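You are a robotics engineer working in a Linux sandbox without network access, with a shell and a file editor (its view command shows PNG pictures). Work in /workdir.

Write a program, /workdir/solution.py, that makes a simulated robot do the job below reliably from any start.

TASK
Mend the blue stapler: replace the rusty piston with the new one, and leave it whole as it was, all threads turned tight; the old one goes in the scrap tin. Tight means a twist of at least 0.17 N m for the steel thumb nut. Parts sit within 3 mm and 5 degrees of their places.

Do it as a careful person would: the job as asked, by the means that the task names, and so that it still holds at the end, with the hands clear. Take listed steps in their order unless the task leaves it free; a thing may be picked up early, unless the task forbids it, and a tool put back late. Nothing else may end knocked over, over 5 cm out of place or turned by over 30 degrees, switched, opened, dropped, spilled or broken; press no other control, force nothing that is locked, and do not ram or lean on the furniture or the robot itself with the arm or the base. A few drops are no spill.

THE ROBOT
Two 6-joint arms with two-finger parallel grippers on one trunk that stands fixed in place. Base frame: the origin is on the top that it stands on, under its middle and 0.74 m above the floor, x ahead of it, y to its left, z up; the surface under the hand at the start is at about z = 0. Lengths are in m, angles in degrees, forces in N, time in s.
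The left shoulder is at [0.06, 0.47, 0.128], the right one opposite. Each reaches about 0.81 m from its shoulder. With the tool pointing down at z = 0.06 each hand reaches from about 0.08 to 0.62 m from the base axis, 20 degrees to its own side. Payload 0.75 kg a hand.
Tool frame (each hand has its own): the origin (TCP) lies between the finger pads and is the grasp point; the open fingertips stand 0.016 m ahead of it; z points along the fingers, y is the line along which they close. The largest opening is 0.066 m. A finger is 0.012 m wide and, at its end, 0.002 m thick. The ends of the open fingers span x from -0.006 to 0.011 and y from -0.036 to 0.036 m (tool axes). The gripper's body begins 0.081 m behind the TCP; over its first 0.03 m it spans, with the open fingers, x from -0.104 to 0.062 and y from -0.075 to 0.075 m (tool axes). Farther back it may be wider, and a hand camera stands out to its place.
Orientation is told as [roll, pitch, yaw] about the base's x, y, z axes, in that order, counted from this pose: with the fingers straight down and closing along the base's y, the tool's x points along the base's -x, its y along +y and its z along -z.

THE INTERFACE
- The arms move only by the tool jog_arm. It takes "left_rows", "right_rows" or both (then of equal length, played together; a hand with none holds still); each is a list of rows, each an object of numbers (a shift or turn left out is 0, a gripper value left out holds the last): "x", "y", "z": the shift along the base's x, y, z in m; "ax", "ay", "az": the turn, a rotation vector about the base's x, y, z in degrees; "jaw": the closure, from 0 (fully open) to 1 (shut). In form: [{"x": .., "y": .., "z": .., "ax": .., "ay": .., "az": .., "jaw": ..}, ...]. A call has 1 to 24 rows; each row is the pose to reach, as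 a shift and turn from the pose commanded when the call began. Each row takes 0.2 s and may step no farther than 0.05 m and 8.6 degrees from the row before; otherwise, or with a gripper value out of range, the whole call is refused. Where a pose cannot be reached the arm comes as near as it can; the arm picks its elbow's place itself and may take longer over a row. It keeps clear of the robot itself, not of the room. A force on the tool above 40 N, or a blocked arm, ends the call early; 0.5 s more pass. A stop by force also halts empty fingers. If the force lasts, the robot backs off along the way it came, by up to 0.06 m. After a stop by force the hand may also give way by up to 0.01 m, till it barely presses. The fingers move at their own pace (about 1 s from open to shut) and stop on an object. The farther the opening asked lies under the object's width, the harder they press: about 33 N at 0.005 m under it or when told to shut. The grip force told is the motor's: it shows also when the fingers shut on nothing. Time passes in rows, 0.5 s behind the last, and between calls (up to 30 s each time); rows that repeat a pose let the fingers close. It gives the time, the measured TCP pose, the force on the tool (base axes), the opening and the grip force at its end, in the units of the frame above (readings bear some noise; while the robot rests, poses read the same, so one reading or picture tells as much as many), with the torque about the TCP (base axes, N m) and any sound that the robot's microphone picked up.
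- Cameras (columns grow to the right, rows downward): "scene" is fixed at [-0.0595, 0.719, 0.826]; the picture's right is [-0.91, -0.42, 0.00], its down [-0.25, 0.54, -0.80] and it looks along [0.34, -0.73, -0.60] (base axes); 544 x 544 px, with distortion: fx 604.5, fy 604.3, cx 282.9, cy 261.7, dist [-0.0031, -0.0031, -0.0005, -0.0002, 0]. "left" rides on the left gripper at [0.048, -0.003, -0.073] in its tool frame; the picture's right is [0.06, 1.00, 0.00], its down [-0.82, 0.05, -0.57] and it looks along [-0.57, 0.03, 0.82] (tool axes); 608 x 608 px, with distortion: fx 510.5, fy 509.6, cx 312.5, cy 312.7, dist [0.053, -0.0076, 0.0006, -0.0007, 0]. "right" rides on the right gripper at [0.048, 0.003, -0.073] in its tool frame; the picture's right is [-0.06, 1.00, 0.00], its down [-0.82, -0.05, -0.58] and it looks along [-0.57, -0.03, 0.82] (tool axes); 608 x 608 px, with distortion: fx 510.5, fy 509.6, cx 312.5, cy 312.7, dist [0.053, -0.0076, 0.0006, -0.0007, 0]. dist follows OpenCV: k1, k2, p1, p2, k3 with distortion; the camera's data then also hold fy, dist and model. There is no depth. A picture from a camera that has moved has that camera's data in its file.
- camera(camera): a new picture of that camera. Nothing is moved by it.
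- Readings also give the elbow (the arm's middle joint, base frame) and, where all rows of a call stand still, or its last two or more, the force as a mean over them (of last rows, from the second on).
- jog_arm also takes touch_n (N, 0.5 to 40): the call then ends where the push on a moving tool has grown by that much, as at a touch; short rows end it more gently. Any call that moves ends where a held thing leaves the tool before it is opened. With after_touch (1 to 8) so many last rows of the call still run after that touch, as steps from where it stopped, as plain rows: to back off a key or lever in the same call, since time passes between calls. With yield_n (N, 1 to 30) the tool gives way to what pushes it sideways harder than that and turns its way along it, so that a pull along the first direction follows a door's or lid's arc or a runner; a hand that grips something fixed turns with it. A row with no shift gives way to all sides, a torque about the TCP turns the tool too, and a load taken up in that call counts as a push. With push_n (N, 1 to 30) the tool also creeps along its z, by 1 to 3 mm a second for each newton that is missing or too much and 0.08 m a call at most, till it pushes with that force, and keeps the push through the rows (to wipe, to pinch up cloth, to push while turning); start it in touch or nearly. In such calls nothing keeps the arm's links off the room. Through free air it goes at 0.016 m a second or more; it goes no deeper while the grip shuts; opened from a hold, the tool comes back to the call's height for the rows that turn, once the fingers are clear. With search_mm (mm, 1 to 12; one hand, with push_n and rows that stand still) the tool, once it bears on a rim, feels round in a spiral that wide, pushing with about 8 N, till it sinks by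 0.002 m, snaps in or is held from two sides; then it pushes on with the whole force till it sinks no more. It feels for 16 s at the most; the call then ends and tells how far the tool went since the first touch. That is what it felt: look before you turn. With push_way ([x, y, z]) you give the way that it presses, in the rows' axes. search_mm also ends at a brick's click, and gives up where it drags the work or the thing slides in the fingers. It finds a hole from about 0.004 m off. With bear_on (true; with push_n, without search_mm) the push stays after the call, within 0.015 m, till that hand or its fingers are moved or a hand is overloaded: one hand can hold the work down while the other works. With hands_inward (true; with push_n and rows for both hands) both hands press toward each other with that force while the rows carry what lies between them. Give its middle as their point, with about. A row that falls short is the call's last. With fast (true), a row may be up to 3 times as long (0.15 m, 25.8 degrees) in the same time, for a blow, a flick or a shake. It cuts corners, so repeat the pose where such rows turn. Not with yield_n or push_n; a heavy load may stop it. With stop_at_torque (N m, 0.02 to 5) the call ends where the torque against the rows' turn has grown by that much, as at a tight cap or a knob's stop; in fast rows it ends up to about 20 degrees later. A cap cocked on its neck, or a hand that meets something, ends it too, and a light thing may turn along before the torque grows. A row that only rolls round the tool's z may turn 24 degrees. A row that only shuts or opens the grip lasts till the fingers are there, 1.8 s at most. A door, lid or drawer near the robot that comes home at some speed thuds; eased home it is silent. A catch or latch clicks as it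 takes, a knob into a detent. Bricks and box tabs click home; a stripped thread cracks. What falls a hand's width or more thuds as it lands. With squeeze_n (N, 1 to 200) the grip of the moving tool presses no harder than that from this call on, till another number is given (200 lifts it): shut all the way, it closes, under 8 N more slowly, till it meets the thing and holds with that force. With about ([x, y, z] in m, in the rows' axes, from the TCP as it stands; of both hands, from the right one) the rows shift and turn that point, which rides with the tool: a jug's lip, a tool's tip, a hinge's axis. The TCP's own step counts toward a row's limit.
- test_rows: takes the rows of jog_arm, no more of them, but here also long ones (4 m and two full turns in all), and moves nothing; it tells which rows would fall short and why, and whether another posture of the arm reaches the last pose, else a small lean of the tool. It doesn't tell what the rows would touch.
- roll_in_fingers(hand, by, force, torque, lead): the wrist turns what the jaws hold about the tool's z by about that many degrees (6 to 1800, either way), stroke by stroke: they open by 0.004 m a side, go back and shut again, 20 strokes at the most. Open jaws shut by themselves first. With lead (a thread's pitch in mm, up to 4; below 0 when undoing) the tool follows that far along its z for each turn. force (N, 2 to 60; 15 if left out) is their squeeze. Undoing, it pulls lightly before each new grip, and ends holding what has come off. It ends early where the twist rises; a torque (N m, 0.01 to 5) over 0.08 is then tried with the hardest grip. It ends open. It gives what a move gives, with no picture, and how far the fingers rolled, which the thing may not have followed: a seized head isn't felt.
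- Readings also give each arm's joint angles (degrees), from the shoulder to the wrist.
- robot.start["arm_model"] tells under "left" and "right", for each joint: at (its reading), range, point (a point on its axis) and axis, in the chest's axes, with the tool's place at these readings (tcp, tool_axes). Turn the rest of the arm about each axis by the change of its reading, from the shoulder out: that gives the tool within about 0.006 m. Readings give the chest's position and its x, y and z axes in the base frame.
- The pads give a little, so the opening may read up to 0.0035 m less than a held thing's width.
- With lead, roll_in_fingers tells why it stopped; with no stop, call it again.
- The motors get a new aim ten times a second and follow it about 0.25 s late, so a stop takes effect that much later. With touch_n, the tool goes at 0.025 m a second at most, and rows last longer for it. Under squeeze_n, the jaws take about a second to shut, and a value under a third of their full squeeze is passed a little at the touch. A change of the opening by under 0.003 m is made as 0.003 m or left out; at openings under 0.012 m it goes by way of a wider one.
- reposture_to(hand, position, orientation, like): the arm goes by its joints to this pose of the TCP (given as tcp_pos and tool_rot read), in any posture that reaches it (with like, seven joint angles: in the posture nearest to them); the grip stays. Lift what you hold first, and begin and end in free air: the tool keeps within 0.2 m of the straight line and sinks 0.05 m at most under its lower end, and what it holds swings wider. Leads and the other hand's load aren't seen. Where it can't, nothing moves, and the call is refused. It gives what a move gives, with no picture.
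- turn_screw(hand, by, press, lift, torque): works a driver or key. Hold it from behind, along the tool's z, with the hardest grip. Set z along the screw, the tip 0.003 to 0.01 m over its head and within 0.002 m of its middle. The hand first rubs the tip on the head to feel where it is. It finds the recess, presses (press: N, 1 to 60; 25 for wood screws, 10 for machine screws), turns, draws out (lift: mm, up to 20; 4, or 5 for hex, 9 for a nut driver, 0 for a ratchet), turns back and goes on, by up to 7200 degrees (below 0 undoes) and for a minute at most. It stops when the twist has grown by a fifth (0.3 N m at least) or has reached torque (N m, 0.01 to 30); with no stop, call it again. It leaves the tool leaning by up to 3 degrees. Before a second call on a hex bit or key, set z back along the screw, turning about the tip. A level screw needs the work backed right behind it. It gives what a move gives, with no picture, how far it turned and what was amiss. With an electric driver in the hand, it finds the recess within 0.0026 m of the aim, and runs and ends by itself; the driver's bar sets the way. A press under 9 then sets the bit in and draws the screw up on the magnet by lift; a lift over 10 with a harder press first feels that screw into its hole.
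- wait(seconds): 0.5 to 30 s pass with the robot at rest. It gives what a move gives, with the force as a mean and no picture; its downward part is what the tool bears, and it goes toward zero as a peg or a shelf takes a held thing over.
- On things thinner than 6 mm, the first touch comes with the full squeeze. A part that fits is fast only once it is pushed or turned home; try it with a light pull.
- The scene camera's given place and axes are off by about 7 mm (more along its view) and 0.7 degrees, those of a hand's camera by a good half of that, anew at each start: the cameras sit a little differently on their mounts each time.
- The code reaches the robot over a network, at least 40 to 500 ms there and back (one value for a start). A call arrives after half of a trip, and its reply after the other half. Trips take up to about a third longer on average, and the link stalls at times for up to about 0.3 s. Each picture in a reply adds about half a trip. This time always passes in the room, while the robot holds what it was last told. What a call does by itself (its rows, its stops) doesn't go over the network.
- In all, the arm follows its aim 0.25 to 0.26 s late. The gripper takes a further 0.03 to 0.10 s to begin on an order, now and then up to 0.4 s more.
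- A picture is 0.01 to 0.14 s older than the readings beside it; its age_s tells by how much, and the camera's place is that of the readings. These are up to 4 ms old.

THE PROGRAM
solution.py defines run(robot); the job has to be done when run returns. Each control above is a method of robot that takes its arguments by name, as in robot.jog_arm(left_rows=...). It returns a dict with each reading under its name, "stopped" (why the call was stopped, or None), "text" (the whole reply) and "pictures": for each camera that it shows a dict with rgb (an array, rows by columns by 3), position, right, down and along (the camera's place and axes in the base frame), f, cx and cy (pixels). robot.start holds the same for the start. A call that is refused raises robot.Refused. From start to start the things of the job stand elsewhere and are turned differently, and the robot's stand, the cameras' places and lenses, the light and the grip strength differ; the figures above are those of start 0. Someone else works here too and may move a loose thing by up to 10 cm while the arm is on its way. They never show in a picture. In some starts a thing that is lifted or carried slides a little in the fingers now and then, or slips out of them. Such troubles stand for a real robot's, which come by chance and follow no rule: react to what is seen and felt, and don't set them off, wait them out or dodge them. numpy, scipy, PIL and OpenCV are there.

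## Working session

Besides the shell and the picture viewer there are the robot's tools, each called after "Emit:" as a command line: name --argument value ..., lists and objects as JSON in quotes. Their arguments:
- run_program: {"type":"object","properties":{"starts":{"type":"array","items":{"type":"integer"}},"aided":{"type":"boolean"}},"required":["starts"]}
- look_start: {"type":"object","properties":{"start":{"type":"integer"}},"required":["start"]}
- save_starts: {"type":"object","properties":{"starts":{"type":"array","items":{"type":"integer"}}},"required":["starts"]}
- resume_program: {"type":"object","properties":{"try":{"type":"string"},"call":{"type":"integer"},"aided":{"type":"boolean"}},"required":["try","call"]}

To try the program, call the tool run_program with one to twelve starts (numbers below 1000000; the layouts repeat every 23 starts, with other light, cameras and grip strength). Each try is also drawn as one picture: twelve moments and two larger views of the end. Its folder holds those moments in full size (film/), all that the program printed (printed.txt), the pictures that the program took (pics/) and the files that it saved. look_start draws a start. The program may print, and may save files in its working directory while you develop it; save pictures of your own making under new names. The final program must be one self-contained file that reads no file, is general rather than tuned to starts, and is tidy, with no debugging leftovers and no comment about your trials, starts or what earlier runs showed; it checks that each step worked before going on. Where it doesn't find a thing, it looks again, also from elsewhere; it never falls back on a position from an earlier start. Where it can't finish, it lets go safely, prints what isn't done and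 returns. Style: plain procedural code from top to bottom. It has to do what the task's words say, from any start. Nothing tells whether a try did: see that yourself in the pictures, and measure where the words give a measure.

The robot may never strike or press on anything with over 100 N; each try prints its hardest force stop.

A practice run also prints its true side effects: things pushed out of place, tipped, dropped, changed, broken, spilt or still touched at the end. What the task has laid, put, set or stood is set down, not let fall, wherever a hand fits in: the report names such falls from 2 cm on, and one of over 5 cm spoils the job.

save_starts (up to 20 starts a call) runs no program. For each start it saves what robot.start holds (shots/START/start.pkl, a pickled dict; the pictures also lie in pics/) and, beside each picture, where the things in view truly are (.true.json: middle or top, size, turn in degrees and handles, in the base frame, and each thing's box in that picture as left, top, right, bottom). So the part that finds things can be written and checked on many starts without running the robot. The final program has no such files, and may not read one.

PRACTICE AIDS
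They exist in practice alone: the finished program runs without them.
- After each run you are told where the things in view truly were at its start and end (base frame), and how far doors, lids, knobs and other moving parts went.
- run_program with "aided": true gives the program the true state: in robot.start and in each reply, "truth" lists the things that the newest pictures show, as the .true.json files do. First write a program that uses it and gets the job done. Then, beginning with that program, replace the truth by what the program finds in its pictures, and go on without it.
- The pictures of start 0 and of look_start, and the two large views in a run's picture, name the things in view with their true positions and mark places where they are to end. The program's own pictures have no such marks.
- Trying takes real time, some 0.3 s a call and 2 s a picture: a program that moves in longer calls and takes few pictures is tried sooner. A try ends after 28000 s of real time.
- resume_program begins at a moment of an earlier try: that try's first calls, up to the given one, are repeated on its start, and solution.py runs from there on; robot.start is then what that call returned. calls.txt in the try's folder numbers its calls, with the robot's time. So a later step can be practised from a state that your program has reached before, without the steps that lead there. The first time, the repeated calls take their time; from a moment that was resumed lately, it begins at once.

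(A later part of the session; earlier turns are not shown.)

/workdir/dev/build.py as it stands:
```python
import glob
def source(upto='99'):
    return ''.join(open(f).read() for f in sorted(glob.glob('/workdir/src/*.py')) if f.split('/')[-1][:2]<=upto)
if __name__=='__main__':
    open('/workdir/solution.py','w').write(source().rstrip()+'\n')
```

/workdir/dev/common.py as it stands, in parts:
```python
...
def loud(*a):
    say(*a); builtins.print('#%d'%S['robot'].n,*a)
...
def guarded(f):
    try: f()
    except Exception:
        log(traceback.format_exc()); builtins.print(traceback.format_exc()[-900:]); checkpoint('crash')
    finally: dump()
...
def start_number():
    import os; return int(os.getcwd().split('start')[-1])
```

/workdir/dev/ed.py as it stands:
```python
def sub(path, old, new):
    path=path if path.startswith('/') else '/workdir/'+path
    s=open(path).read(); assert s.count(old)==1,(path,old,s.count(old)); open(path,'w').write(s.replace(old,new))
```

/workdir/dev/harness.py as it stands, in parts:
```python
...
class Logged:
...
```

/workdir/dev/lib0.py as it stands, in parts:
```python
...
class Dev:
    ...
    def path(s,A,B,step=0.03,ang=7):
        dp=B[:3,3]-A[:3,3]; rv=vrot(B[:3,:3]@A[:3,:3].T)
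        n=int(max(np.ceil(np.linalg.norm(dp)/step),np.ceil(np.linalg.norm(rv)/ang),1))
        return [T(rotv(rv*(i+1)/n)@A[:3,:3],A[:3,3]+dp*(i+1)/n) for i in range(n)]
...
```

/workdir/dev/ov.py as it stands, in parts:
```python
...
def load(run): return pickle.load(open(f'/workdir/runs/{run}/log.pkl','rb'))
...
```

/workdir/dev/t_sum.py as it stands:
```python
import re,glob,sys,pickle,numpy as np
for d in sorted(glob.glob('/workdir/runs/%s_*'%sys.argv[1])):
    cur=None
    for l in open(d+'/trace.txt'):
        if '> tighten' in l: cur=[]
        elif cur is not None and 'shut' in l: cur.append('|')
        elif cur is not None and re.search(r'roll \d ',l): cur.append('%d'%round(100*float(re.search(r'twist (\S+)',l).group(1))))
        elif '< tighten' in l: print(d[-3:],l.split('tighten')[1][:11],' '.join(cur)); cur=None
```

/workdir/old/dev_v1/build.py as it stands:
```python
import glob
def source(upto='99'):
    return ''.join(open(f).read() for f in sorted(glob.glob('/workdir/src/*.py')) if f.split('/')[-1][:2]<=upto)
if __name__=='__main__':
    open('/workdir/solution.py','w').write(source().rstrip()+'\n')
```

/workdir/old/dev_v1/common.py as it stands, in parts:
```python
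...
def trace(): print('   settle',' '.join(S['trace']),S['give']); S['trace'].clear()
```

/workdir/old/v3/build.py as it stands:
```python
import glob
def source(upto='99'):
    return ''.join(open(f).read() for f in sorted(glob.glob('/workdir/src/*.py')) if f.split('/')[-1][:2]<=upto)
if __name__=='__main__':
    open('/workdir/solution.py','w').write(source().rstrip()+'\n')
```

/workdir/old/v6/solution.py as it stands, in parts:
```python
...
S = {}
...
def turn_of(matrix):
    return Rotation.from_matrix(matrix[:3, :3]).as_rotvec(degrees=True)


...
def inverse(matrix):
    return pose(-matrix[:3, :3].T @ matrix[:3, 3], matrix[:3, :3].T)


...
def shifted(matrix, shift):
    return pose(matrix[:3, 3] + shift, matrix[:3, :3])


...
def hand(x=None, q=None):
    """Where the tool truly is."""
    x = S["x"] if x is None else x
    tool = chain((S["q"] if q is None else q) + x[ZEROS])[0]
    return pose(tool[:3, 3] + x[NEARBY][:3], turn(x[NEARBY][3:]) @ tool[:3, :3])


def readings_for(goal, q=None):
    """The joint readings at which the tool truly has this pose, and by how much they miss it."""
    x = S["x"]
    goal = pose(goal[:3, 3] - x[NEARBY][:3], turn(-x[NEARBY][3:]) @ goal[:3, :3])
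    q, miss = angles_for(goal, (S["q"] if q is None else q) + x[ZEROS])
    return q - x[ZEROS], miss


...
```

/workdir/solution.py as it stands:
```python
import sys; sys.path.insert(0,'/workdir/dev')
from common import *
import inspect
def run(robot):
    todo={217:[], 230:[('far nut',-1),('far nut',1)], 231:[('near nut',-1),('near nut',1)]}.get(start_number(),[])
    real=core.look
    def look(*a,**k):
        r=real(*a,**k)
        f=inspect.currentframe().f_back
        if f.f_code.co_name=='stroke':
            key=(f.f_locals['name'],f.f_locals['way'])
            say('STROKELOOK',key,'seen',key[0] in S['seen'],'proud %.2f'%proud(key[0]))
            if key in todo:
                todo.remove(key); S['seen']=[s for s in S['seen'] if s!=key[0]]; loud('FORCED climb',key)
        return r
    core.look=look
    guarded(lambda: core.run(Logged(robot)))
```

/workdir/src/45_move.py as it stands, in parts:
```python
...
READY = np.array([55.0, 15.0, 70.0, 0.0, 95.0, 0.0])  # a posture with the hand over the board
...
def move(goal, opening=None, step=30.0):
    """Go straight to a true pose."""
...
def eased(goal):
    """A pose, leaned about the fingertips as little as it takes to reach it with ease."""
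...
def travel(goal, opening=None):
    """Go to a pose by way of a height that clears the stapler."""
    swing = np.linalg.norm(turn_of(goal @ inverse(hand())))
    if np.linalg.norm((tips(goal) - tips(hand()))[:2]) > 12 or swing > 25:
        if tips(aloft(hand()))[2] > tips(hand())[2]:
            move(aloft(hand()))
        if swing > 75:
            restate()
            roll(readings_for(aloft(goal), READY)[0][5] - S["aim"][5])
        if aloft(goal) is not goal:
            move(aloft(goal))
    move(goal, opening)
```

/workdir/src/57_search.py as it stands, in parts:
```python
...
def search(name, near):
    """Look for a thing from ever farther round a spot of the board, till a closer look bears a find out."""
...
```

```bash
cd /workdir; cat src/50_see.py src/55_room.py src/57_search.py
```

```text
# ---------------------------------------------------------------- seeing

def plan_view(picture, camera, z, xs, ys):
    """The picture laid onto the plane at height z: colours and whether they are in view; rows run along x."""
    points = np.stack(np.broadcast_arrays(xs[:, None], ys[None, :], z), -1)
    local = apply(inverse(camera), points)
    spots = pixels(picture, local)
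    return read_at(picture["rgb"].astype(np.float32), spots), inside(picture, spots, 1) & (local[..., 2] > 20)


def within(points, corners, margin=0.0):
    """Whether points lie in an oblong."""
    return ((points >= corners.min(0) - margin) & (points <= corners.max(0) + margin)).all(-1)


def find_board(picture, camera):
    """Place and heading of the brown board with the dark stapler on it, or None."""
    step, half = 6.0, 76
    xs, ys = np.arange(-400, 1100, step), np.arange(-950, 950, step)
    colours, seen = plan_view(picture, camera, BOARD_TOP, xs, ys)
    warmth = (colours[..., 0] - colours[..., 2]) / (colours.sum(-1) + 30)
    brown = np.float32(np.clip((warmth - 0.04) / 0.1, -1, 1) * seen)
    grid = np.stack(np.meshgrid(*2 * [step * np.arange(-half, half + 1)], indexing="ij"), -1)
    best = (0.3, None)
    for yaw in np.arange(-180, 180, 2.0):
        local = grid @ turn((0, 0, yaw))[:2, :2]
        pattern = 2.0 * within(local, BOARD_PLAN) - within(local, BOARD_PLAN, 40) - 3.0 * within(local, PLATE_PLAN)
        score = cv2.matchTemplate(brown, np.float32(pattern / np.abs(pattern).sum()), cv2.TM_CCORR)
        row, column = np.unravel_index(score.argmax(), score.shape)
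        if score.max() > best[0]:
            best = (score.max(), np.array([xs[row + half], ys[column + half], yaw]))
    if best[1] is None:
        return None
    return match(picture, [BOARD, STAPLER], lambda n: 2 * [inverse(camera @ small(n[3:])) @ flat(*n[:3])],
                 np.r_[best[1], np.zeros(6)], np.diag(np.array([9, 9, 1.5, 4, 4, 6, 0.4, 0.4, 0.4]) ** 2))[0][:3]


def drift():
    """Let what was known of the arm's nearby error fade with the way gone since the last picture."""
    way = inverse(S["seen from"]) @ chain(S["q"])[0]
    kept = np.ones(len(DOUBT))
    kept[NEARBY] = np.exp(-np.linalg.norm(way[:3, 3]) / 150 - np.linalg.norm(turn_of(way)) / 40 - 0.02)
    S["x"], S["seen from"] = S["x"] * kept, chain(S["q"])[0]
    S["spread"] = S["spread"] * np.outer(kept, kept) + np.diag((1 - kept ** 2) * DOUBT ** 2)


def snapshot():
    """A picture of the hand camera with the arm at rest."""
    pause()
    picture = S["robot"].camera(camera="right")["pictures"]["right"]
    drift()
    return picture


def eye(x=None):
    """What takes places in the base frame to the hand camera's frame."""
    return inverse(hand(x) @ lens(x))


def fixtures(x=None):
    """The things whose places belong to the calibration, by name, as shapes with their poses."""
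    found = {"board": (BOARD, board(x)), "stapler": (STAPLER, stapler(x))}
    return found | {name: (LOOSE[name]["upright"], seated(name, x)) for name in S["on"]}


def screens():
    """The fingers and what they hold, as they hide things from the hand camera."""
    held = [(LOOSE[S["held"]]["whole"], inverse(lens()) @ S["in hand"])] if S["held"] else []
    return list(zip(FINGER_BODIES, fingers())) + held


def fit_fingers(picture):
    """Find out how the camera sits on its mount, by where the fingers show."""
    S["x"], S["spread"], _, _ = match(picture, FINGER_EDGES, fingers, S["x"], S["spread"])


def fit_fixtures(picture):
    """Improve the calibration by a picture, and note which things were seen where they should be."""
    def places_at(x):
        view = eye(x)
        return [view @ place for _, place in fixtures(x).values()]

    forms = [form for form, _ in fixtures().values()]
    x, spread, share, amount = match(picture, forms, places_at, S["x"], S["spread"], screens())
    if ((share < 0.6) & (amount > 20)).any():  # the stapler or a part on it may have been jolted
        other = match(picture, forms, places_at, S["x"], S["spread"] + np.diag(JOLT ** 2), screens())
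        if other[2] @ other[3] > 1.05 * share @ amount:
            x, spread, share, amount = other
    S["seen"] = []
    if amount.sum() > 20 and share @ amount > 0.5 * amount.sum():
        S["x"], S["spread"] = x, spread
        S["seen"] = [name for name, a, b in zip(fixtures(), share, amount) if a > 0.55 and b > 8]


def form_of(name, view):
    """The shape to match for a loose thing that has this pose in the camera's frame."""
    return LOOSE[name]["upright" if unit(inverse(view)[:3, 3])[2] > 0.6 else "whole"]


def nudged(place, pivot, six):
    """A pose, shifted and turned about a pivot."""
    return pose(pivot) @ small(six) @ pose(-np.asarray(pivot)) @ place


def fit_held(picture):
    """Find out how the held part lies in the fingers; it may have slid along them or turned about their pads."""
    def places_at(numbers):
        return [inverse(lens()) @ nudged(S["in hand"], (0, 0, 10), numbers)]

    form = form_of(S["held"], places_at(np.zeros(6))[0])
    for doubt in 1, 3:
        spread = np.diag(np.square([2 * doubt, 0.5, 2 * doubt, 0.7, 4 * doubt, 1]))
        numbers, _, share, _ = match(picture, [form], places_at, np.zeros(6), spread, screens()[:2])
        if share[0] > (0.6 if doubt == 1 else 0.5):
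            S["in hand"] = lens() @ places_at(numbers)[0]
            S["seen"].append(S["held"])
            return


def fit_blade(picture):
    """Find out by the end of its blade how the held piston is turned about its own axis."""
    def places_at(numbers):
        return 2 * [inverse(lens()) @ S["in hand"] @ nudged(np.eye(4), (0, 0, 53), numbers)]

    spread, best = np.diag(np.square([0.3, 0.3, 0.3, 1, 1, 8])), (0.65, np.zeros(6))
    for spin in range(-90, 90, 15):
        numbers = spin * np.eye(6)[5]
        for rough in True, False:
            numbers, _, share, amount = match(picture, [BLADE, UPRIGHT_PISTON], places_at, numbers, spread,
                                              screens()[:2] + [(STAPLER, eye() @ stapler())], rough, 0.7)
        merit = share[0] - min(abs(numbers[5]) / 100, 0.1)
        if amount[0] > 6 and share[1] > 0.6 and merit > best[0]:
            best = (merit, numbers)
    S["in hand"] = lens() @ places_at(best[1])[0]


def look(blade=False):
    """Take a picture and bring the calibration and the held part's place up to date."""
    picture = snapshot()
    fit_fixtures(picture)
    if S["held"]:
        fit_held(picture)
    if S["held"] == "new piston" and blade:
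        fit_blade(picture)
    return picture


# ---------------------------------------------------------------- room for the hand

def surroundings(but=None):
    """All that stands about, as shapes with their poses."""
    lying = [(LOOSE[name]["whole"], board() @ place) for name, place in S["lying"].items() if name != but]
    return list(fixtures().values()) + lying + [(GROUND, board()), (LEAFLET, board()), (TRUNK, np.eye(4))]


def floor(spots, but=None):
    """The height of what lies uppermost at spots on the board."""
    above = inverse(board() @ pose((0, 0, 1e5)))
    points = np.c_[spots[:, :2], np.full(len(spots), -1e5 - 10)]
    return (1e5 + 10) * last_cover(points, [(form, above @ place) for form, place in surroundings(but)]) - 9.6


def gap(points, things):
    """How far the points keep from the things."""
    return min((apply(inverse(place), points) @ planes[:, :3].T + planes[:, 3]).max(1).min()
               for form, place in things for planes, _ in form["solids"])


def finger_points(opening):
    return np.vstack([(FINGER_POINTS + (0, opening / 2, 0)) * (1, side, 1) for side in (-1, 1)])


def roomy(tool, opening, but=None):
    """Whether the open hand can come down to a pose and rise from it."""
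    things = surroundings(but)
    return easy(tool) and all(
        gap(apply(shifted(tool, shift), finger_points(opening)), things) > 0.8
        and gap(apply(shifted(tool, shift), BODY_POINTS), things) > 5
        for shift in [rise * UP - back * tool[:3, 2] for back in (0, HOVER) for rise in (0, 25, 60, 110)])


def corners_of(name, place):
    """The corners of a loose thing at a pose."""
    forms = [LOOSE[name]["whole"]] + [BLADE] * (name in PISTONS)
    return apply(place, np.vstack([corners for form in forms for _, corners in form["solids"]]))


def resting(name, spot, yaw, pitch):
    """The pose of a thing that rests on a spot."""
    place = pose(axes=turn((0, 0, yaw)) @ turn((pitch, 0, 0)))
    corners = corners_of(name, place)
    return shifted(place, spot - np.r_[(corners.min(0) + corners.max(0))[:2] / 2, corners[:, 2].min()])


# ---------------------------------------------------------------- finding loose things

RESTING, ASKEW = (3, 3, 0.3, 0.3, 0.3, 3), (3, 3, 3, 6, 6, 6)  # the doubts about a loose thing's pose
WORKPLACE = oblong(-240, 150, -400, 300)  # the board and the bare table round it


def in_view(but=None):
    """All that stands about, with its poses in the hand camera's frame."""
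    view = eye()
    return [(form, view @ place) for form, place in surroundings(but)]


def fit_loose(picture, name, form, place, doubt):
    """Match a thing near a pose on the board. Gives its pose, the share of its edges that fit and their amount."""
    view, middle = eye() @ board(), apply(place, LOOSE[name]["middle"] * UP)
    numbers, _, share, amount = match(picture, [form], lambda n: [view @ nudged(place, middle, n)],
                                      np.zeros(6), np.diag(np.square(doubt)), screens() + in_view(name))
    return nudged(place, middle, numbers), share[0] * (amount[0] > 12), amount[0]


def credible(picture, name, place):
    """Whether enough of a thing at a pose shows, by edges that run its way and belong to nothing that is known."""
    own = [LOOSE[name]["whole"]], [eye() @ board() @ place]
    _, _, spots, normal, weight = samples(picture, *own, screens() + in_view(name))
    known = np.vstack([samples(picture, *zip(*in_view(name)), screens())[2], (-99, -99)])
    fresh = np.linalg.norm(spots[:, None] - known, axis=2).min(1) > 4
    return weight @ (fresh * closeness(picture, spots, normal, 1.5)) > 0.4 * samples(picture, *own, [])[4].sum()


def guesses(name, near, radius):
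    """The ways in which a lost thing may lie near a spot: an attitude, a patch of places for it and a doubt."""
    half = min(radius, 50)
    for patch in block((half - radius, radius - half), (half - radius, radius - half), (0, 0), 100):
        spots = block((-half, half), (-half, half), (0, 0), 2.5) + patch + near
        spots[:, 2] = floor(spots, name)
        level = (spots[:, 2] < BLOCK_TOP + 1) | (np.abs(spots[:, 2] - 170) < 15) & (name != "tin")
        spots = spots[level & within(spots[:, :2], WORKPLACE)]
        for pitch in LOOSE[name]["rests"]:
            span = 360 if pitch % 180 else 180 if name in ("cover", "tin") else 1
            for yaw in np.arange(0, span, 6) - 90 * (span > 1):
                yield resting(name, np.zeros(3), yaw, pitch), spots, RESTING
    guides = [(*PARTS[name]["seat"], PARTS[name]["entry"])] if name in PARTS else []
    for x, y, low, high in guides + [(*hole, 20, 20) for hole in HOLES if name == "new piston"]:
        if np.abs(near[:2] - (x, y)).max() < radius + 25:
            yield np.eye(4), block((x, x), (y, y), (low, high), 2), RESTING
            for lean in block((-21, 21), (-21, 21), (0, 0), 7):
                yield pose(axes=turn(lean)), block((x - 9, x + 9), (y - 9, y + 9), (low, high), 3), ASKEW


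def finds(picture, name, near, radius):
    """The poses near a spot of the board at which a thing's edges fit a picture, the best first."""
    view, form, middle = eye() @ board(), LOOSE[name]["whole"], LOOSE[name]["middle"] * UP
    options, found = [], []
    for attitude, places, doubt in guesses(name, near, radius):
        places = places[inside(picture, pixels(picture, apply(view, places + apply(attitude, middle))))]
        if len(places):
            _, points, _, normal, _ = samples(picture, [form], [view @ shifted(attitude, places.mean(0))], [])
            some = slice(None, None, len(points) // 50 + 1)
            spots = pixels(picture, apply(view, apply(attitude, points[some]) + places[:, None]))
            score = closeness(picture, spots, normal[some], 2.5).sum(1) / (len(normal[some]) + 3)
            options += [(score[k], shifted(attitude, places[k]), doubt) for k in np.argsort(-score)[:8]]
    options.sort(key=lambda option: -option[0])
    for _ in range(40):
        if options:
            _, guess, doubt = options[0]
            options = [option for option in options if option[2] != doubt or option[1][:3, 2] @ guess[:3, 2] < 0.9
                       or np.linalg.norm(apply(option[1], middle) - apply(guess, middle)) > 8]
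            place, share, amount = fit_loose(picture, name, form, guess, doubt)
            if share > 0.6 and credible(picture, name, place):
                found.append(((share - 0.5) * amount, place))
    return [place for _, place in sorted(found, key=lambda find: -find[0])]


def look_at(spot, yaw, height):
    """Take a picture of a spot on the board, with the fingertips at a height or as little above it as there is room."""
    target = apply(board(), np.r_[spot[:2], min(floor(spot[None])[0], height - 60)])
    for level in np.arange(max(height, 275 * bool(S["held"])), 340, 30):
        for lean in sorted(range(-30, 35, 5), key=abs):
            tool = tipped(level * UP, board()[:3, :3] @ tool_axes(yaw, lean))
            start, ray = apply(tool @ lens(), (0, 0, 0)), (tool @ lens())[:3, :3] @ (0, -0.15, 1)
            tool = shifted(tool, target - start - ray * (target - start)[2] / ray[2])
            if roomy(tool, 66):
                travel(tool, None if S["held"] else 66)
                return look()
    return look()


def search(name, near):
    """Look for a thing from ever farther round a spot of the board, till a closer look bears a find out."""
    spots = sorted(block((-220, 100), (-380, 220), (0, 0), 120), key=lambda spot: np.linalg.norm((spot - near)[:2]))
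    for yaw in 90, 50:
        checked = []
        for spot in [near, *spots]:
            for guess in finds(look_at(spot, yaw, 240), name, spot, 150)[:4]:
                corners = corners_of(name, guess)
                middle, height = corners.mean(0), corners[:, 2].max() + 25 + 1.2 * np.ptp(corners, axis=0).max()
                if all(np.linalg.norm(middle - other) > 15 for other in checked):
                    checked.append(middle)
                    for place in finds(look_at(middle, yaw - 20, height), name, middle, 24):
                        S["lying"][name] = place
                        return
    raise Unfinished(f"the {name} was not found")


def still_there(picture, name):
    """Whether a loose thing lies where it is thought to; else its place is forgotten."""
    place = S["lying"].pop(name)
    for doubt in RESTING, ASKEW:
        fitted, share, _ = fit_loose(picture, name, form_of(name, eye() @ board() @ place), place, doubt)
        if share > 0.62:
            S["lying"][name] = fitted
            return True
    return False
```

```bash
cd /workdir; grep "^#16[0-9] \|^#17[0-3] " runs/039_start230/trace.txt | cut -c1-200 | head -30; echo; grep "^#44[7-9] \|^#45[0-9] " runs/039_start230/trace.txt | cut -c1-200|head -30; python3 - <<'EOF'
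import pickle
c=pickle.load(open('/workdir/runs/039_start230/calls.pkl','rb'))
print(type(c),len(c))
for k in (162,163,164,165):
    x=c[k-1]; print(k,str(x)[:50]); 
    try:
        print([ (type(e), (e.get('text','')[:500] if isinstance(e,dict) else '')) for e in x])
    except Exception as e: print(e)
EOF
```

```text
#161 t253    fit board:1.00/50 stapl:0.92/39 cover:0.94/63 farn:0.95/59 OK play [-1.1 -1.3  0.6] proud -0.0 0.0 -0.2 5.6
#161 t253    STROKELOOK ('far nut', -1) seen True proud 5.56
#161 t253    FORCED climb ('far nut', -1)
#161 t253    > lift far nut
#162 t254     shut far nut 20  tips [ -0.3  34.3 190.9] lean [1.1 2.3] w 24.1 F [3.6, 5.9, 10.8]
#163 t256   Mishap: the arm fell short of its aim.
#163 t256   > let_go 
#163 t256    > park far nut
#165 t259   Mishap: the far nut slipped out of the fingers.
#165 t259   > let_go 
#167 t261   < let_go   tips [  0.5  34.7 225.1] lean [3.4 6.5] w 24.4 F [-0.7, -2.0, -1.8]
#167 t261   > set_in_order far nut
#168 t263    roll 163 q6 -2.6 lead 0.21 twist -0.00 tips [  0.3  34.9 224.8] lean [3.3 6.6] w 24.4 F [-2.3, -3.9, -1.7]
#171 t266    fit board:1.00/51 stapl:1.00/1 cover:0.96/52 farn:1.00/48 OK play [-1.  -0.8  0.5] proud -0.0 0.0 -0.2 5.4
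#171 t266    in_seat far nut True tips [  0.4  32.4 222.3] lean [3.8 6.8] w 65.5 F [4.0, 7.5, 2.8]
#171 t266   < set_in_order far nut  tips [  0.4  32.4 222.3] lean [3.8 6.8] w 65.5 F [4.0, 7.5, 2.8]
#171 t266   > unscrew far nut
#171 t266    > come_to far nut 

#448 t609    fit board:0.91/107 stapl:0.79/48 cover:0.91/53 farn:0.88/58 OK play [-1.  -1.   0.6] proud -0.1 -0.5 0.1 5.4
#448 t609    STROKELOOK ('far nut', 1) seen True proud 5.37
#448 t609    FORCED climb ('far nut', 1)
#448 t609    > lift far nut
#449 t610     shut far nut 20  tips [  0.1  34.5 191.8] lean [1.3 2.3] w 23.8 F [-1.3, -1.6, -4.6]
#450 t612   Mishap: the arm fell short of its aim.
#450 t612   > let_go 
#450 t612    > park far nut
#452 t614   Mishap: the arm fell short of its aim.
#452 t614   > let_go 
#452 t614    > park far nut
#454 t616   Mishap: the arm fell short of its aim.
#454 t616   > let_go 
#454 t616    > park far nut
#456 t620   Mishap: the far nut slipped out of the fingers.
#456 t620   > let_go 
#458 t622   < let_go   tips [ -0.1  33.5 224.3] lean [3.8 6.8] w 23.9 F [3.5, 6.7, 3.0]
#458 t622   > set_in_order far nut
#459 t624    roll -167 q6 -1.9 lead -0.51 twist 0.01 tips [ -0.2  32.6 227.5] lean [4.  6.9] w 23.9 F [3.5, 6.2, 3.4]
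<class 'list'> 680
162 {'n': 162, 'name': 'jog_arm', 'kw': {'right_rows':
[(<class 'str'>, ''), (<class 'str'>, ''), (<class 'str'>, ''), (<class 'str'>, ''), (<class 'str'>, '')]
163 {'n': 163, 'name': 'jog_arm', 'kw': {'right_rows':
[(<class 'str'>, ''), (<class 'str'>, ''), (<class 'str'>, ''), (<class 'str'>, ''), (<class 'str'>, '')]
164 {'n': 164, 'name': 'reposture_to', 'kw': {'hand': 
[(<class 'str'>, ''), (<class 'str'>, ''), (<class 'str'>, ''), (<class 'str'>, ''), (<class 'str'>, '')]
165 {'n': 165, 'name': 'jog_arm', 'kw': {'right_rows':
[(<class 'str'>, ''), (<class 'str'>, ''), (<class 'str'>, ''), (<class 'str'>, ''), (<class 'str'>, '')]
```

```bash
cd /workdir; python3 - <<'EOF'
import pickle
c=pickle.load(open('/workdir/runs/039_start230/calls.pkl','rb'))
print(c[162].keys())
for k in (163,165,450):
    x=c[k-1]
    for key,v in x.items():
        if key=='kw': continue
        t=v.get('text') if isinstance(v,dict) else v
        print(k,key,str(t)[:700])
EOF
grep "^#\(7[7-9]\|8[0-2]\) " runs/039_start231/trace.txt | cut -c1-200; grep "^#1[78][0-9] " runs/039_start231/trace.txt | cut -c1-180 | tail -22
```

```text
dict_keys(['n', 'name', 'kw', 'r', 'aim'])
163 n 163
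163 name jog_arm
163 r clock: 255.8
left_tcp_pos: [0.3007, 0.4707, 0.3263]
left_tool_rot: [0.0, 0.3, 0.0]
left_force: [0.0, -0.1, 0.6]
left_ft_torque: [0.01, -0.01, 0.01]
left_width: 0.0659
left_gripper_force: 0.0
left_joint angles: [-0.1, -19.2, 0.0, 90.8, 0.0, 108.8, -0.2]
left_elbow: [0.017, 0.47, 0.4309]
right_tcp_pos: [0.3184, 0.0005, 0.2065]
right_tool_rot: [-1.5, 2.8, -133.4]
right_force: [4.7, 10.7, -5.7]
right_ft_torque: [-0.2, 0.03, -0.02]
right_width: 0.0241
right_gripper_force: 19.8
right_joint angles: [60.9, 40.0, 0.0, 33.3, 0.8, 103.5, -165.5]
right_elbow: [0.1759, -0.262, 0.3199]
right joints allow a turn about the tool's z of: [340.0, -10.0]
chest position: [-0.0, -0.0, 0.1281]
chest axes: [[1.0, 0
163 aim [  60.9083852    41.79276348   27.9808172     0.80934842  107.10662331
 -165.27736666]
165 n 165
165 name jog_arm
165 r clock: 258.8
left_tcp_pos: [0.3007, 0.4707, 0.3263]
left_tool_rot: [0.0, 0.3, 0.0]
left_force: [0.7, -0.1, 0.7]
left_ft_torque: [0.0, 0.0, -0.02]
left_width: 0.0659
left_gripper_force: 0.0
left_joint angles: [-0.1, -19.2, 0.0, 90.8, 0.0, 108.8, -0.2]
left_elbow: [0.017, 0.47, 0.4309]
right_tcp_pos: [0.3196, 0.0008, 0.2354]
right_tool_rot: [-2.5, 6.3, -133.4]
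right_force: [-2.7, -5.3, -4.1]
right_ft_torque: [0.06, -0.06, -0.03]
right_width: 0.0003
right_gripper_force: 0.2
right_joint angles: [60.8, 38.9, 0.0, 29.8, 0.8, 104.6, -165.7]
right_elbow: [0.174, -0.2649, 0.3239]
right joints allow a turn about the tool's z of: [340.0, -10.0]
chest position: [-0.0, -0.0, 0.1281]
chest axes: [[1.0, 0.
165 aim [  60.94491573   40.13998731   33.03241989    0.76456371  103.70512543
 -165.55481739]
450 n 450
450 name jog_arm
450 r clock: 612.1
left_tcp_pos: [0.3007, 0.4707, 0.3263]
left_tool_rot: [0.0, 0.3, -0.1]
left_force: [0.8, 0.4, 0.0]
left_ft_torque: [-0.04, -0.01, 0.0]
left_width: 0.0659
left_gripper_force: 0.1
left_joint angles: [-0.1, -19.2, 0.0, 90.8, 0.0, 108.8, -0.3]
left_elbow: [0.017, 0.47, 0.4309]
right_tcp_pos: [0.3187, 0.0008, 0.207]
right_tool_rot: [0.3, 2.9, -104.0]
right_force: [6.0, 8.2, -4.2]
right_ft_torque: [-0.13, 0.17, 0.0]
right_width: 0.0238
right_gripper_force: 19.5
right_joint angles: [61.0, 40.8, 0.0, 31.7, 0.5, 104.6, 165.1]
right_elbow: [0.1769, -0.2592, 0.316]
right joints allow a turn about the tool's z of: [10.0, -340.0]
chest position: [-0.0, -0.0, 0.1281]
chest axes: [[1.0, 0.0, -
450 aim [ 60.99978744  40.68620228  29.21000242   0.32614906 106.12562679
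 165.07176928]
#77 t143    fit board:1.00/50 stapl:1.00/24 cover:0.98/42 near:0.92/58 farn:1.00/10 OK play [ 0.5 -0.6  0.1] proud 0.0 -0.0 -0.0 5.6 0.0
#77 t143    STROKELOOK ('near nut', -1) seen True proud 5.58
#77 t143    FORCED climb ('near nut', -1)
#77 t143    > lift near nut
#78 t145     shut near nut 20  tips [ -0.2 -34.3 191.9] lean [-0.1 -0.1] w 24.1 F [-0.6, -2.0, -2.1]
#79 t146     moved foot [ -0.3 -34.9 190.3] tilt [0.8 1.2] yaw -33.0 w 24.1 F [-6.0, -6.5, -16.8]
#81 t148     fit board:1.00/47 stapl:1.00/22 cover:0.98/44 farn:1.00/9 OK play [ 0.5 -0.6  0.1] proud 0.0 -0.0 -0.0 0.0
#81 t148     held near nut [ 0.7 -0.1  3.8  0.1  2.1 -0. ] 0.90/57 foot [  0.2 -34.  186.8] tilt [-0.7 -0.3] yaw -33.0 w 24.1 F [-3.5, -6.8, -16.7]
#81 t148   Mishap: the near nut did not come along.
#81 t148   > let_go 
#82 t149   < let_go   tips [ -0.5 -34.2 197. ] lean [-0.9 -1.2] w 36.0 F [-0.1, -1.8, -1.6]
#82 t149   > set_in_order near nut
#172 t293    fit board:0.90/119 stapl:0.81/53 cover:0.95/59 farn:0.92/60 OK play [-0.3 -1.  -0. ] proud 0.0 -0.0 0.0 5.1
#173 t295    settled in 1 err [ 0.  -0.3  0.8] give [-0.  -1.7 -0.1  0.  -0.3 -0. ]
#174 t297    shut far nut 17  tips [  0.2  34.2 191.5] lean [2.  3.3] w 24.1 F [-1.6, -2.3, 0.0]
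#175 t300    roll -330 q6 -164.3 lead -0.82 twist -0.03 tips [  0.3  34.7 193.1] lean [2.1 3.5] w 24.1 F [-0.7, -3.6, -0.3]
#177 t302    fit board:1.00/70 stapl:0.98/45 cover:0.95/56 farn:0.91/57 OK play [ 0.1 -0.9  0.2] proud 0.0 -0.0 -0.0 5.8
#177 t302    STROKELOOK ('far nut', -1) seen True proud 5.79
#181 t308    fit board:0.90/127 stapl:0.83/52 cover:0.89/60 farn:0.87/58 OK play [-0.1 -1.1  0.1] proud 0.0 -0.0 -0.0 5.9
#182 t310    settled in 1 err [-0.2  0.   0.3] give [-0.  -1.7 -0.   0.  -0.3 -0. ]
#183 t312    shut far nut 17  tips [  0.2  34.  191.6] lean [1.6 2.9] w 23.8 F [2.5, 4.0, 10.6]
#184 t316    roll -330 q6 -164.3 lead -0.71 twist -0.00 tips [ -0.4  33.9 193.8] lean [1.7 3. ] w 23.8 F [-4.6, -7.3, -3.9]
#186 t317    fit board:1.00/65 stapl:0.95/43 cover:0.98/58 farn:0.97/57 OK play [ 0.1 -1.1  0.3] proud 0.0 -0.0 -0.4 7.7
#186 t317    STROKELOOK ('far nut', -1) seen True proud 7.69
```

```bash
cd /workdir; python3 - <<'EOF'
import pickle,glob,numpy as np
c=pickle.load(open('/workdir/runs/039_start230/calls.pkl','rb'))
for k in (163,450,452):
    x=c[k-1]; t=x['r']['text']
    print(k,[l[:400] for l in t.split('\n') if 'reach' in l or 'short' in l], x['kw']['right_rows'][-1], len(x['kw']['right_rows']))
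# lowest aimed elbow across natural runs and whether out of reach was said
for f in sorted(glob.glob('/workdir/runs/03[789]_*/calls.pkl')):
    c=pickle.load(open(f,'rb'))
    el=[(round(x['aim'][2],1),x['n'],'reach' in x['r']['text']) for x in c if x['name']=='jog_arm' and isinstance(x['r'],dict) and x.get('aim') is not None]
    print(f.split('/')[-2],min(el),[e for e in el if e[2]][:4])
EOF
```

```text
163 [] {'x': -0.002010281896404763, 'y': -0.003653934399913151, 'z': 0.029241548905283365, 'ax': 3.9894124723283833, 'ay': -2.2782409456200727, 'az': 0.27574333877286383} 6
450 [] {'x': -0.002131230381999387, 'y': -0.0037600414208101823, 'z': 0.0293963608806435, 'ax': 3.7983695661466332, 'ay': -1.9176581831202992, 'az': -0.002235516132218809} 6
452 [] {'x': -0.0022483878650128306, 'y': -0.005616558978402651, 'z': 0.05963718646711112, 'ax': 6.561138514272031, 'ay': -3.657901249905638, 'az': -0.024320059892265627} 3
037_start200 (np.float64(22.8), 170, False) []
037_start201 (np.float64(22.1), 169, False) []
037_start202 (np.float64(21.8), 168, False) []
037_start203 (np.float64(24.8), 167, False) []
037_start204 (np.float64(25.7), 165, False) []
037_start205 (np.float64(24.0), 377, False) []
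037_start206 (np.float64(22.8), 328, False) []
037_start207 (np.float64(11.6), 376, False) []
037_start208 (np.float64(22.2), 247, False) []
037_start209 (np.float64(15.6), 388, False) []
037_start210 (np.float64(23.2), 163, False) []
037_start211 (np.float64(25.6), 251, False) []
038_start212 (np.float64(24.5), 240, False) []
038_start213 (np.float64(26.0), 237, False) []
038_start214 (np.float64(21.6), 162, False) []
038_start215 (np.float64(24.2), 381, False) []
038_start216 (np.float64(26.0), 231, False) []
038_start217 (np.float64(24.8), 173, False) []
038_start218 (np.float64(16.4), 172, False) []
038_start219 (np.float64(25.9), 241, False) []
038_start220 (np.float64(23.7), 336, False) []
038_start221 (np.float64(24.0), 175, False) []
038_start222 (np.float64(25.8), 233, False) []
038_start223 (np.float64(23.4), 241, False) []
039_start217 (np.float64(11.7), 400, False) []
039_start230 (np.float64(24.0), 280, False) []
039_start231 (np.float64(25.5), 430, False) []
039_start232 (np.float64(26.8), 166, False) []
```

```bash
cd /workdir; grep -n "screw_on far" runs/038_start217/trace.txt | head -2; awk '/> screw_on far/{f=1} f{print; n++} n>22{exit}' runs/038_start217/trace.txt | cut -c1-210
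```

```text
386:#397 t559   > screw_on far nut
405:#417 t588   > screw_on far nut
#397 t559   > screw_on far nut
#397 t559    > come_to far nut 
#400 t561     fit board:1.00/40 stapl:0.75/4 cover:0.98/52 farn:1.00/54 OK play [-1.  -0.2  0.1] proud -0.2 -0.4 0.4 6.2
#403 t564     fit board:1.00/38 stapl:0.80/5 cover:0.96/48 farn:1.00/58 OK play [-1.  -0.3  0.1] proud -0.2 -0.4 0.4 6.2
#403 t564     settled in 0 err [-0.3 -0.2  1.1] give [-0.2 -1.7 -0.2  0.1 -0.2 -0.1]
#403 t564    < come_to far nut   tips [ -0.4  33.8 192.8] lean [2.2 4.1] w 33.7 F [-0.5, -1.4, 0.0]
#406 t568    fit board:1.00/86 stapl:0.89/47 cover:0.97/72 farn:0.95/61 OK play [-0.4 -0.1  0.4] proud -0.2 -0.4 0.2 6.3
#406 t568    settled in 0 err [ 0.9  0.8 -0.5] give [-0.2 -1.7 -0.2  0.1 -0.2 -0.1]
#407 t570    shut far nut 17  tips [  0.8  34.8 188.8] lean [1.8 4. ] w 23.8 F [-2.6, -3.1, -2.3]
#408 t575    roll 330 q6 164.5 lead 0.53 twist -0.01 tips [  2.8  33.7 193.3] lean [2.  4.2] w 23.8 F [-2.3, -3.9, -1.6]
   ! 410 jog_arm 579.9 ['heard: thud']
#412 t581    fit board:1.00/85 stapl:0.84/45 cover:1.00/68 farn:0.29/61 OK play [-0.2 -0.1  0.4] proud -0.2 -0.4 0.2 5.2
#414 t584    settled in 2 err [ 0.8 -1.1 -1.2] give [-0.1 -1.5 -0.3  0.1 -0.1 -0. ]
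   ! 415 jog_arm 586.3 ['stopped in row 2 (right hand): the held thing left the tool; the commanded pose is now the measured one']
#415 t586   Mishap: the fingers missed the far nut.
#415 t586   > let_go 
#417 t588   < let_go   tips [ -0.9  34.5 188.2] lean [1.8 3.7] w 24.1 F [-2.7, -3.5, -0.4]
#417 t588   > set_in_order far nut
#417 t588   < set_in_order far nut  tips [ -0.9  34.5 188.2] lean [1.8 3.7] w 24.1 F [-2.7, -3.5, -0.4]
#417 t588   > screw_on far nut
#417 t588    > come_to far nut 
#417 t588   Mishap: a place is out of reach.
#417 t588   > let_go 
```

```bash
cd /workdir; cat dev/t_str.py | head -40; python3 - <<'EOF'
import re,glob,numpy as np
# rise of the tips during first on-stroke and last off-stroke
on=[];off=[]
for f in sorted(glob.glob('/workdir/runs/03[789]_*/trace.txt')):
    L=open(f).read().split('\n'); z0=None; first=False
    for i,l in enumerate(L):
        if '> screw_on' in l: first=True
        m=re.search(r'shut (\w+) nut (\d+)\s+tips \[(.*?)\]',l)
        if m: z0=float(m.group(3).split()[2]); nm=m.group(1)
        m=re.search(r'roll (-?330) .*tips \[(.*?)\]',l)
        if m:
            z=float(m.group(2).split()[2])
            if m.group(1)=='330':
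                if first: on.append((f.split('/')[-2][-3:],nm,z0,round(z-z0,1)))
                first=False
            else: last=(f.split('/')[-2][-3:],nm,z0,round(z-z0,1))
        if '< unscrew' in l: off.append(last)
for a in (on,off):
    d=np.array([x[3] for x in a]); print(len(d),np.percentile(d,[0,10,50,90,100]),sorted(a,key=lambda x:-x[3])[:6])
EOF
```

```text
import re,glob,sys,numpy as np
rows=[]
for pat in sys.argv[1:]:
  for d in sorted(glob.glob('/workdir/runs/%s_*'%pat)):
    proud=None
    for l in open(d+'/trace.txt'):
        if ' fit ' in l and 'proud' in l: proud=[float(x) for x in l.split('proud')[1].split()]
        m=re.search(r'shut (\w+) nut (17|200) +tips \[(.*?)\] lean \[(.*?)\]',l)
        if m: nm=m.group(1); a=np.array(m.group(3).split(),float); lean=np.hypot(*map(float,m.group(4).split())); p=max(proud[3:] or [0])
        m=re.search(r'roll (-?330) .*tips \[(.*?)\]',l)
        if m:
            b=np.array(m.group(2).split(),float); rows.append((d[-3:],l.split()[0],nm,int(m.group(1)),p,lean,np.hypot(*(b-a)[:2]),b[2]-a[2],a[2]-185.5-p))
for nm in 'near','far':
  for way in 330,-330:
    for tag,f in ('free',lambda p:p>(5.7 if way>0 else 5)),('mid',lambda p:1<p<=5):
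      r=np.array([x[5:] for x in rows if x[2]==nm and x[3]==way and f(x[4])])
      print(nm,way,tag,len(r),'side pct',np.percentile(r[:,1],[50,90,100]).round(1),'dz',np.percentile(r[:,2],[0,10,50,90,100]).round(1))
for x in rows:
    if x[6]>3.5 or x[7]>4: print(*['%.1f'%v if isinstance(v,float) else v for v in x])
57 [-4.   -1.7  -0.9  -0.32  4.9 ] [('201', 'far', 197.4, 4.9), ('217', 'far', 188.8, 4.5), ('216', 'far', 186.8, 0.8), ('204', 'far', 190.2, 0.3), ('206', 'far', 192.5, -0.1), ('209', 'far', 193.5, -0.2)]
58 [-1.8  -0.06  0.65  1.56  4.4 ] [('217', 'far', 188.3, 4.4), ('214', 'far', 191.5, 3.6), ('200', 'far', 190.4, 3.3), ('232', 'near', 191.7, 2.4), ('231', 'far', 191.6, 2.2), ('220', 'far', 190.1, 1.7)]
```

```bash
cd /workdir; python3 - <<'EOF'
import sys; sys.path.insert(0,'dev')
from ed import sub
sub('src/45_move.py','''    swing = np.linalg.norm(turn_of(goal @ inverse(hand())))
    if np.linalg''','''    spin = readings_for(goal, READY)[0][5] - S["aim"][5]  # the wrist may have to go the long way round
    swing = max(np.linalg.norm(turn_of(goal @ inverse(hand()))), abs(spin) / 2)
    if np.linalg''')
EOF
cat > dev/force_climb.py <<'EOF'
import sys; sys.path.insert(0,'/workdir/dev')
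from common import *
import inspect
def run(robot):
    todo={233:[('far nut',1)], 243:[('far nut',1),('near nut',1)]}.get(start_number(),[])
    real=core.roll
    def roll(*a,**k):
        f=inspect.currentframe().f_back
        if f.f_code.co_name=='stroke':
            key=(f.f_locals['name'],f.f_locals['way'])
            if key in todo:
                todo.remove(key); loud('FORCED rise',key)
                core.move(eased(shifted(hand(),(1.5,0,7.5 if key[0]=='far nut' else 4))),step=4)
        return real(*a,**k)
    core.roll=roll
    guarded(lambda: core.run(Logged(robot)))
EOF
cp dev/force_climb.py solution.py; cat dev/core.py
```

```text
import sys,pickle,time,glob,os,json
sys.path.insert(0,'/workdir/dev'); sys.path.insert(0,'/workdir')
import build
from tools_mont import mont
exec(compile(build.source(),'core_src','exec'))
np.set_printoptions(precision=2,suppress=True,linewidth=200)
def overlay(picture,forms,places,blockers=(),im=None,scale=1):
    if im is None:
        im=picture['rgb'][...,::-1].copy()
        if scale!=1: im=cv2.resize(im,None,fx=scale,fy=scale,interpolation=cv2.INTER_CUBIC)
    owner,pts,spots,normal,w=samples(picture,forms,places,list(blockers))
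    if len(spots):
        off,found=edge_offsets(picture,spots,normal,2)
        for u,o,f in zip(spots,off,found):
            cv2.circle(im,tuple(int(a) for a in np.round(((u+.5)*scale-.5)*16)),16,(0,255,0) if f and abs(o)<1.2 else (0,0,255),-1,cv2.LINE_AA,4)
    return im
def wire(picture,things,im,col=(255,255,0),scale=1):
    for form,place in things:
        for planes,pts in form['solids']:
            P=apply(place,pts); P=P[P[:,2]>3]
            if len(P)<3: continue
            h=cv2.convexHull((pixels(picture,P).clip(-3000,3000)*scale).astype(np.int32)); cv2.polylines(im,[h],True,col,1)
    return im
def hidden(points,things): return last_cover(points,things)>0
```

Emit:
run_program --starts '[232,233,243,247]' --aided true

```text
start 232: the program ran to its end; ended at 868 s after 565 calls; force stops 0; side effects: none; picture: runs/040_start232/film.png
truly, at the start (base frame, m): new piston middle [0.36, -0.289, 0.062], turned -90.0 degrees; stapler head cover middle [0.32, -0.03, 0.169], turned -90.0 degrees; steel thumb nut middle [0.32, 0.004, 0.188], turned -90.0 degrees; steel thumb nut middle [0.32, -0.064, 0.188], turned -90.0 degrees; scrap tin top [0.225, -0.315, 0.016], turned -90.0 degrees; clamped air stapler middle [0.32, -0.099, 0.103], turned -90.0 degrees; scrap tin middle [0.225, -0.315, 0.025], turned -90.0 degrees; service board middle [0.3, -0.08, 0.031], turned -90.0 degrees; seat foam middle [0.48, 0.6, 0.032]; bare seat pad middle [0.48, 0.6, 0.008], turned -94.0 degrees; stapler leaflet middle [0.589, -0.113, 0.133], turned -89.0 degrees
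truly, at the end (base frame, m): stapler head cover middle [0.32, -0.029, 0.169], turned -90.0 degrees; steel thumb nut middle [0.32, 0.004, 0.188], turned 33.0 degrees; steel thumb nut middle [0.32, -0.064, 0.188], turned 45.0 degrees; rusty piston middle [0.226, -0.303, 0.034], turned 55.0 degrees; scrap tin top [0.225, -0.315, 0.016], turned -90.0 degrees; clamped air stapler middle [0.32, -0.099, 0.103], turned -90.0 degrees; scrap tin middle [0.225, -0.315, 0.025], turned -90.0 degrees; service board middle [0.3, -0.08, 0.031], turned -90.0 degrees; seat foam middle [0.48, 0.6, 0.032]; bare seat pad middle [0.48, 0.6, 0.008], turned -94.0 degrees; stapler leaflet middle [0.589, -0.113, 0.133], turned -89.0 degrees
#565 The stapler is mended.

start 233: the program ran to its end; ended at 1136 s after 691 calls; force stops 0; side effects: none; picture: runs/040_start233/film.png
truly, at the start (base frame, m): new piston middle [0.36, -0.289, 0.062], turned -90.0 degrees; stapler head cover middle [0.32, -0.03, 0.169], turned -90.0 degrees; steel thumb nut middle [0.32, 0.004, 0.188], turned -90.0 degrees; steel thumb nut middle [0.32, -0.064, 0.188], turned -90.0 degrees; scrap tin top [0.225, -0.315, 0.016], turned -90.0 degrees; scrap tin middle [0.225, -0.315, 0.025], turned -90.0 degrees; clamped air stapler middle [0.32, -0.099, 0.103], turned -90.0 degrees; seat foam middle [0.48, 0.6, 0.032]; bare seat pad middle [0.48, 0.6, 0.008], turned -94.0 degrees; service board middle [0.3, -0.08, 0.031], turned -90.0 degrees; staple strip middle [0.525, -0.465, 0.005], turned -105.0 degrees
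truly, at the end (base frame, m): stapler head cover middle [0.319, -0.031, 0.169], turned -90.0 degrees; steel thumb nut middle [0.319, 0.004, 0.188], turned 70.0 degrees; steel thumb nut middle [0.319, -0.064, 0.188], turned 17.0 degrees; rusty piston middle [0.225, -0.301, 0.034], turned 123.0 degrees; scrap tin top [0.225, -0.315, 0.016], turned -90.0 degrees; scrap tin middle [0.225, -0.315, 0.025], turned -90.0 degrees; clamped air stapler middle [0.319, -0.099, 0.103], turned -90.0 degrees; seat foam middle [0.48, 0.6, 0.032]; bare seat pad middle [0.48, 0.6, 0.008], turned -94.0 degrees; service board middle [0.3, -0.08, 0.031], turned -90.0 degrees; staple strip middle [0.525, -0.465, 0.005], turned -105.0 degrees
#439 FORCED rise ('far nut', 1)
#447 Mishap: the far nut climbed up its stud.
#691 The stapler is mended.

start 243: the program ran to its end; ended at 1169 s after 795 calls; force stops 0; side effects: none; picture: runs/040_start243/film.png
truly, at the start (base frame, m): new piston middle [0.41, -0.289, 0.062], turned -90.0 degrees; stapler head cover middle [0.37, -0.03, 0.169], turned -90.0 degrees; steel thumb nut middle [0.37, 0.004, 0.188], turned -90.0 degrees; steel thumb nut middle [0.37, -0.064, 0.188], turned -90.0 degrees; scrap tin top [0.275, -0.315, 0.016], turned -90.0 degrees; clamped air stapler middle [0.37, -0.099, 0.103], turned -90.0 degrees; scrap tin middle [0.275, -0.315, 0.025], turned -90.0 degrees; service board middle [0.35, -0.08, 0.031], turned -90.0 degrees; seat foam middle [0.53, 0.6, 0.032]; bare seat pad middle [0.53, 0.6, 0.008], turned -94.0 degrees
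truly, at the end (base frame, m): stapler head cover middle [0.37, -0.031, 0.169], turned -90.0 degrees; steel thumb nut middle [0.369, 0.004, 0.188], turned 108.0 degrees; steel thumb nut middle [0.369, -0.064, 0.188], turned 76.0 degrees; rusty piston middle [0.274, -0.305, 0.034], turned 58.0 degrees; scrap tin top [0.275, -0.315, 0.016], turned -90.0 degrees; clamped air stapler middle [0.369, -0.099, 0.103], turned -90.0 degrees; scrap tin middle [0.275, -0.315, 0.025], turned -90.0 degrees; service board middle [0.35, -0.08, 0.031], turned -90.0 degrees; seat foam middle [0.53, 0.6, 0.032]; bare seat pad middle [0.53, 0.6, 0.008], turned -94.0 degrees
#316 Mishap: the valve is not where it was.
#461 FORCED rise ('far nut', 1)
#469 Mishap: the far nut climbed up its stud.
#667 FORCED rise ('near nut', 1)
#675 Mishap: the near nut climbed up its stud.
#795 The stapler is mended.

start 247: the program ran to its end; ended at 956 s after 560 calls; force stops 0; side effects: none; picture: runs/040_start247/film.png
truly, at the start (base frame, m): new piston middle [0.41, -0.289, 0.062], turned -90.0 degrees; stapler head cover middle [0.37, -0.03, 0.169], turned -90.0 degrees; steel thumb nut middle [0.37, 0.004, 0.188], turned -90.0 degrees; steel thumb nut middle [0.37, -0.064, 0.188], turned -90.0 degrees; scrap tin top [0.275, -0.315, 0.016], turned -90.0 degrees; clamped air stapler middle [0.37, -0.099, 0.103], turned -90.0 degrees; scrap tin middle [0.275, -0.315, 0.025], turned -90.0 degrees; seat foam middle [0.53, 0.6, 0.032]; service board middle [0.35, -0.08, 0.031], turned -90.0 degrees; bare seat pad middle [0.53, 0.6, 0.008], turned -94.0 degrees
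truly, at the end (base frame, m): stapler head cover middle [0.369, -0.031, 0.169], turned -90.0 degrees; steel thumb nut middle [0.368, 0.003, 0.188], turned 86.0 degrees; steel thumb nut middle [0.369, -0.065, 0.188], turned 10.0 degrees; rusty piston middle [0.275, -0.304, 0.034], turned 58.0 degrees; scrap tin top [0.275, -0.315, 0.016], turned -90.0 degrees; clamped air stapler middle [0.369, -0.1, 0.103], turned -90.0 degrees; scrap tin middle [0.275, -0.315, 0.025], turned -90.0 degrees; seat foam middle [0.53, 0.6, 0.032]; service board middle [0.35, -0.08, 0.031], turned -90.0 degrees; bare seat pad middle [0.53, 0.6, 0.008], turned -94.0 degrees
#175 Mishap: the far nut climbed up its stud.
#560 The stapler is mended.
```

```bash
cd /workdir; python3 dev/t_sum.py 040 | cut -c1-200; python3 dev/build.py; mkdir -p old/v7; cp solution.py old/v7/; cp -r src old/v7/; awk 'length>120' solution.py | wc -l; grep -n -i "start [0-9]\|trial\|debug\|truth\|open(\|pickle\|TODO" solution.py; python3 - <<'EOF'
import ast,re,collections
src=open('/workdir/solution.py').read()
t=ast.parse(src)
names=collections.Counter(n.id for n in ast.walk(t) if isinstance(n,ast.Name) and isinstance(n.ctx,ast.Load))
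for n in t.body:
    if isinstance(n,(ast.FunctionDef,ast.ClassDef)) and names[n.name]==0: print('unused',n.name)
    if isinstance(n,ast.Assign):
        for x in ast.walk(n.targets[0]):
            if isinstance(x,ast.Name) and names[x.id]==0: print('unused',x.id)
print(len(src.split('\n')),'lines')
EOF
sed -n 420,432p solution.py
```

```text
232  far nut Tr | 21 18 14 23 30 30
232  near nut T | 29 32
233  far nut Tr | 27 28 28 24 7 18 | 27 35 36
233  near nut T | 27 32 37
243  far nut Tr | 4 5 11 13 16 22 | 18 25 27 28 20 21 | 27 29 32
243  near nut T | 19 18 26 30 32
247  far nut Tr | 16 22 21 29 28
247  near nut T | 25 32 36
0
unused run
1600 lines
            miss = offset - slope @ change
            trust = found * weight / (1 + (miss / (0.4 * reach)) ** 2) / noise ** 2
            certainty = np.eye(len(mean)) + slope.T @ (slope * trust[:, None])
            change = np.linalg.solve(certainty, slope.T @ (trust * offset) - step)
        step = step + change
    amount = np.bincount(owner, weight, len(forms))
    fitting = np.bincount(owner, weight * (found & (np.abs(miss) < 1.2)), len(forms))
    return mean + root @ step, root @ np.linalg.solve(certainty, root.T), fitting / (amount + 1e-9), amount


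# ---------------------------------------------------------------- the arm's geometry

JOINTS = [0, 1, 3, 4, 5, 6]  # the readings that belong to the six joints
```

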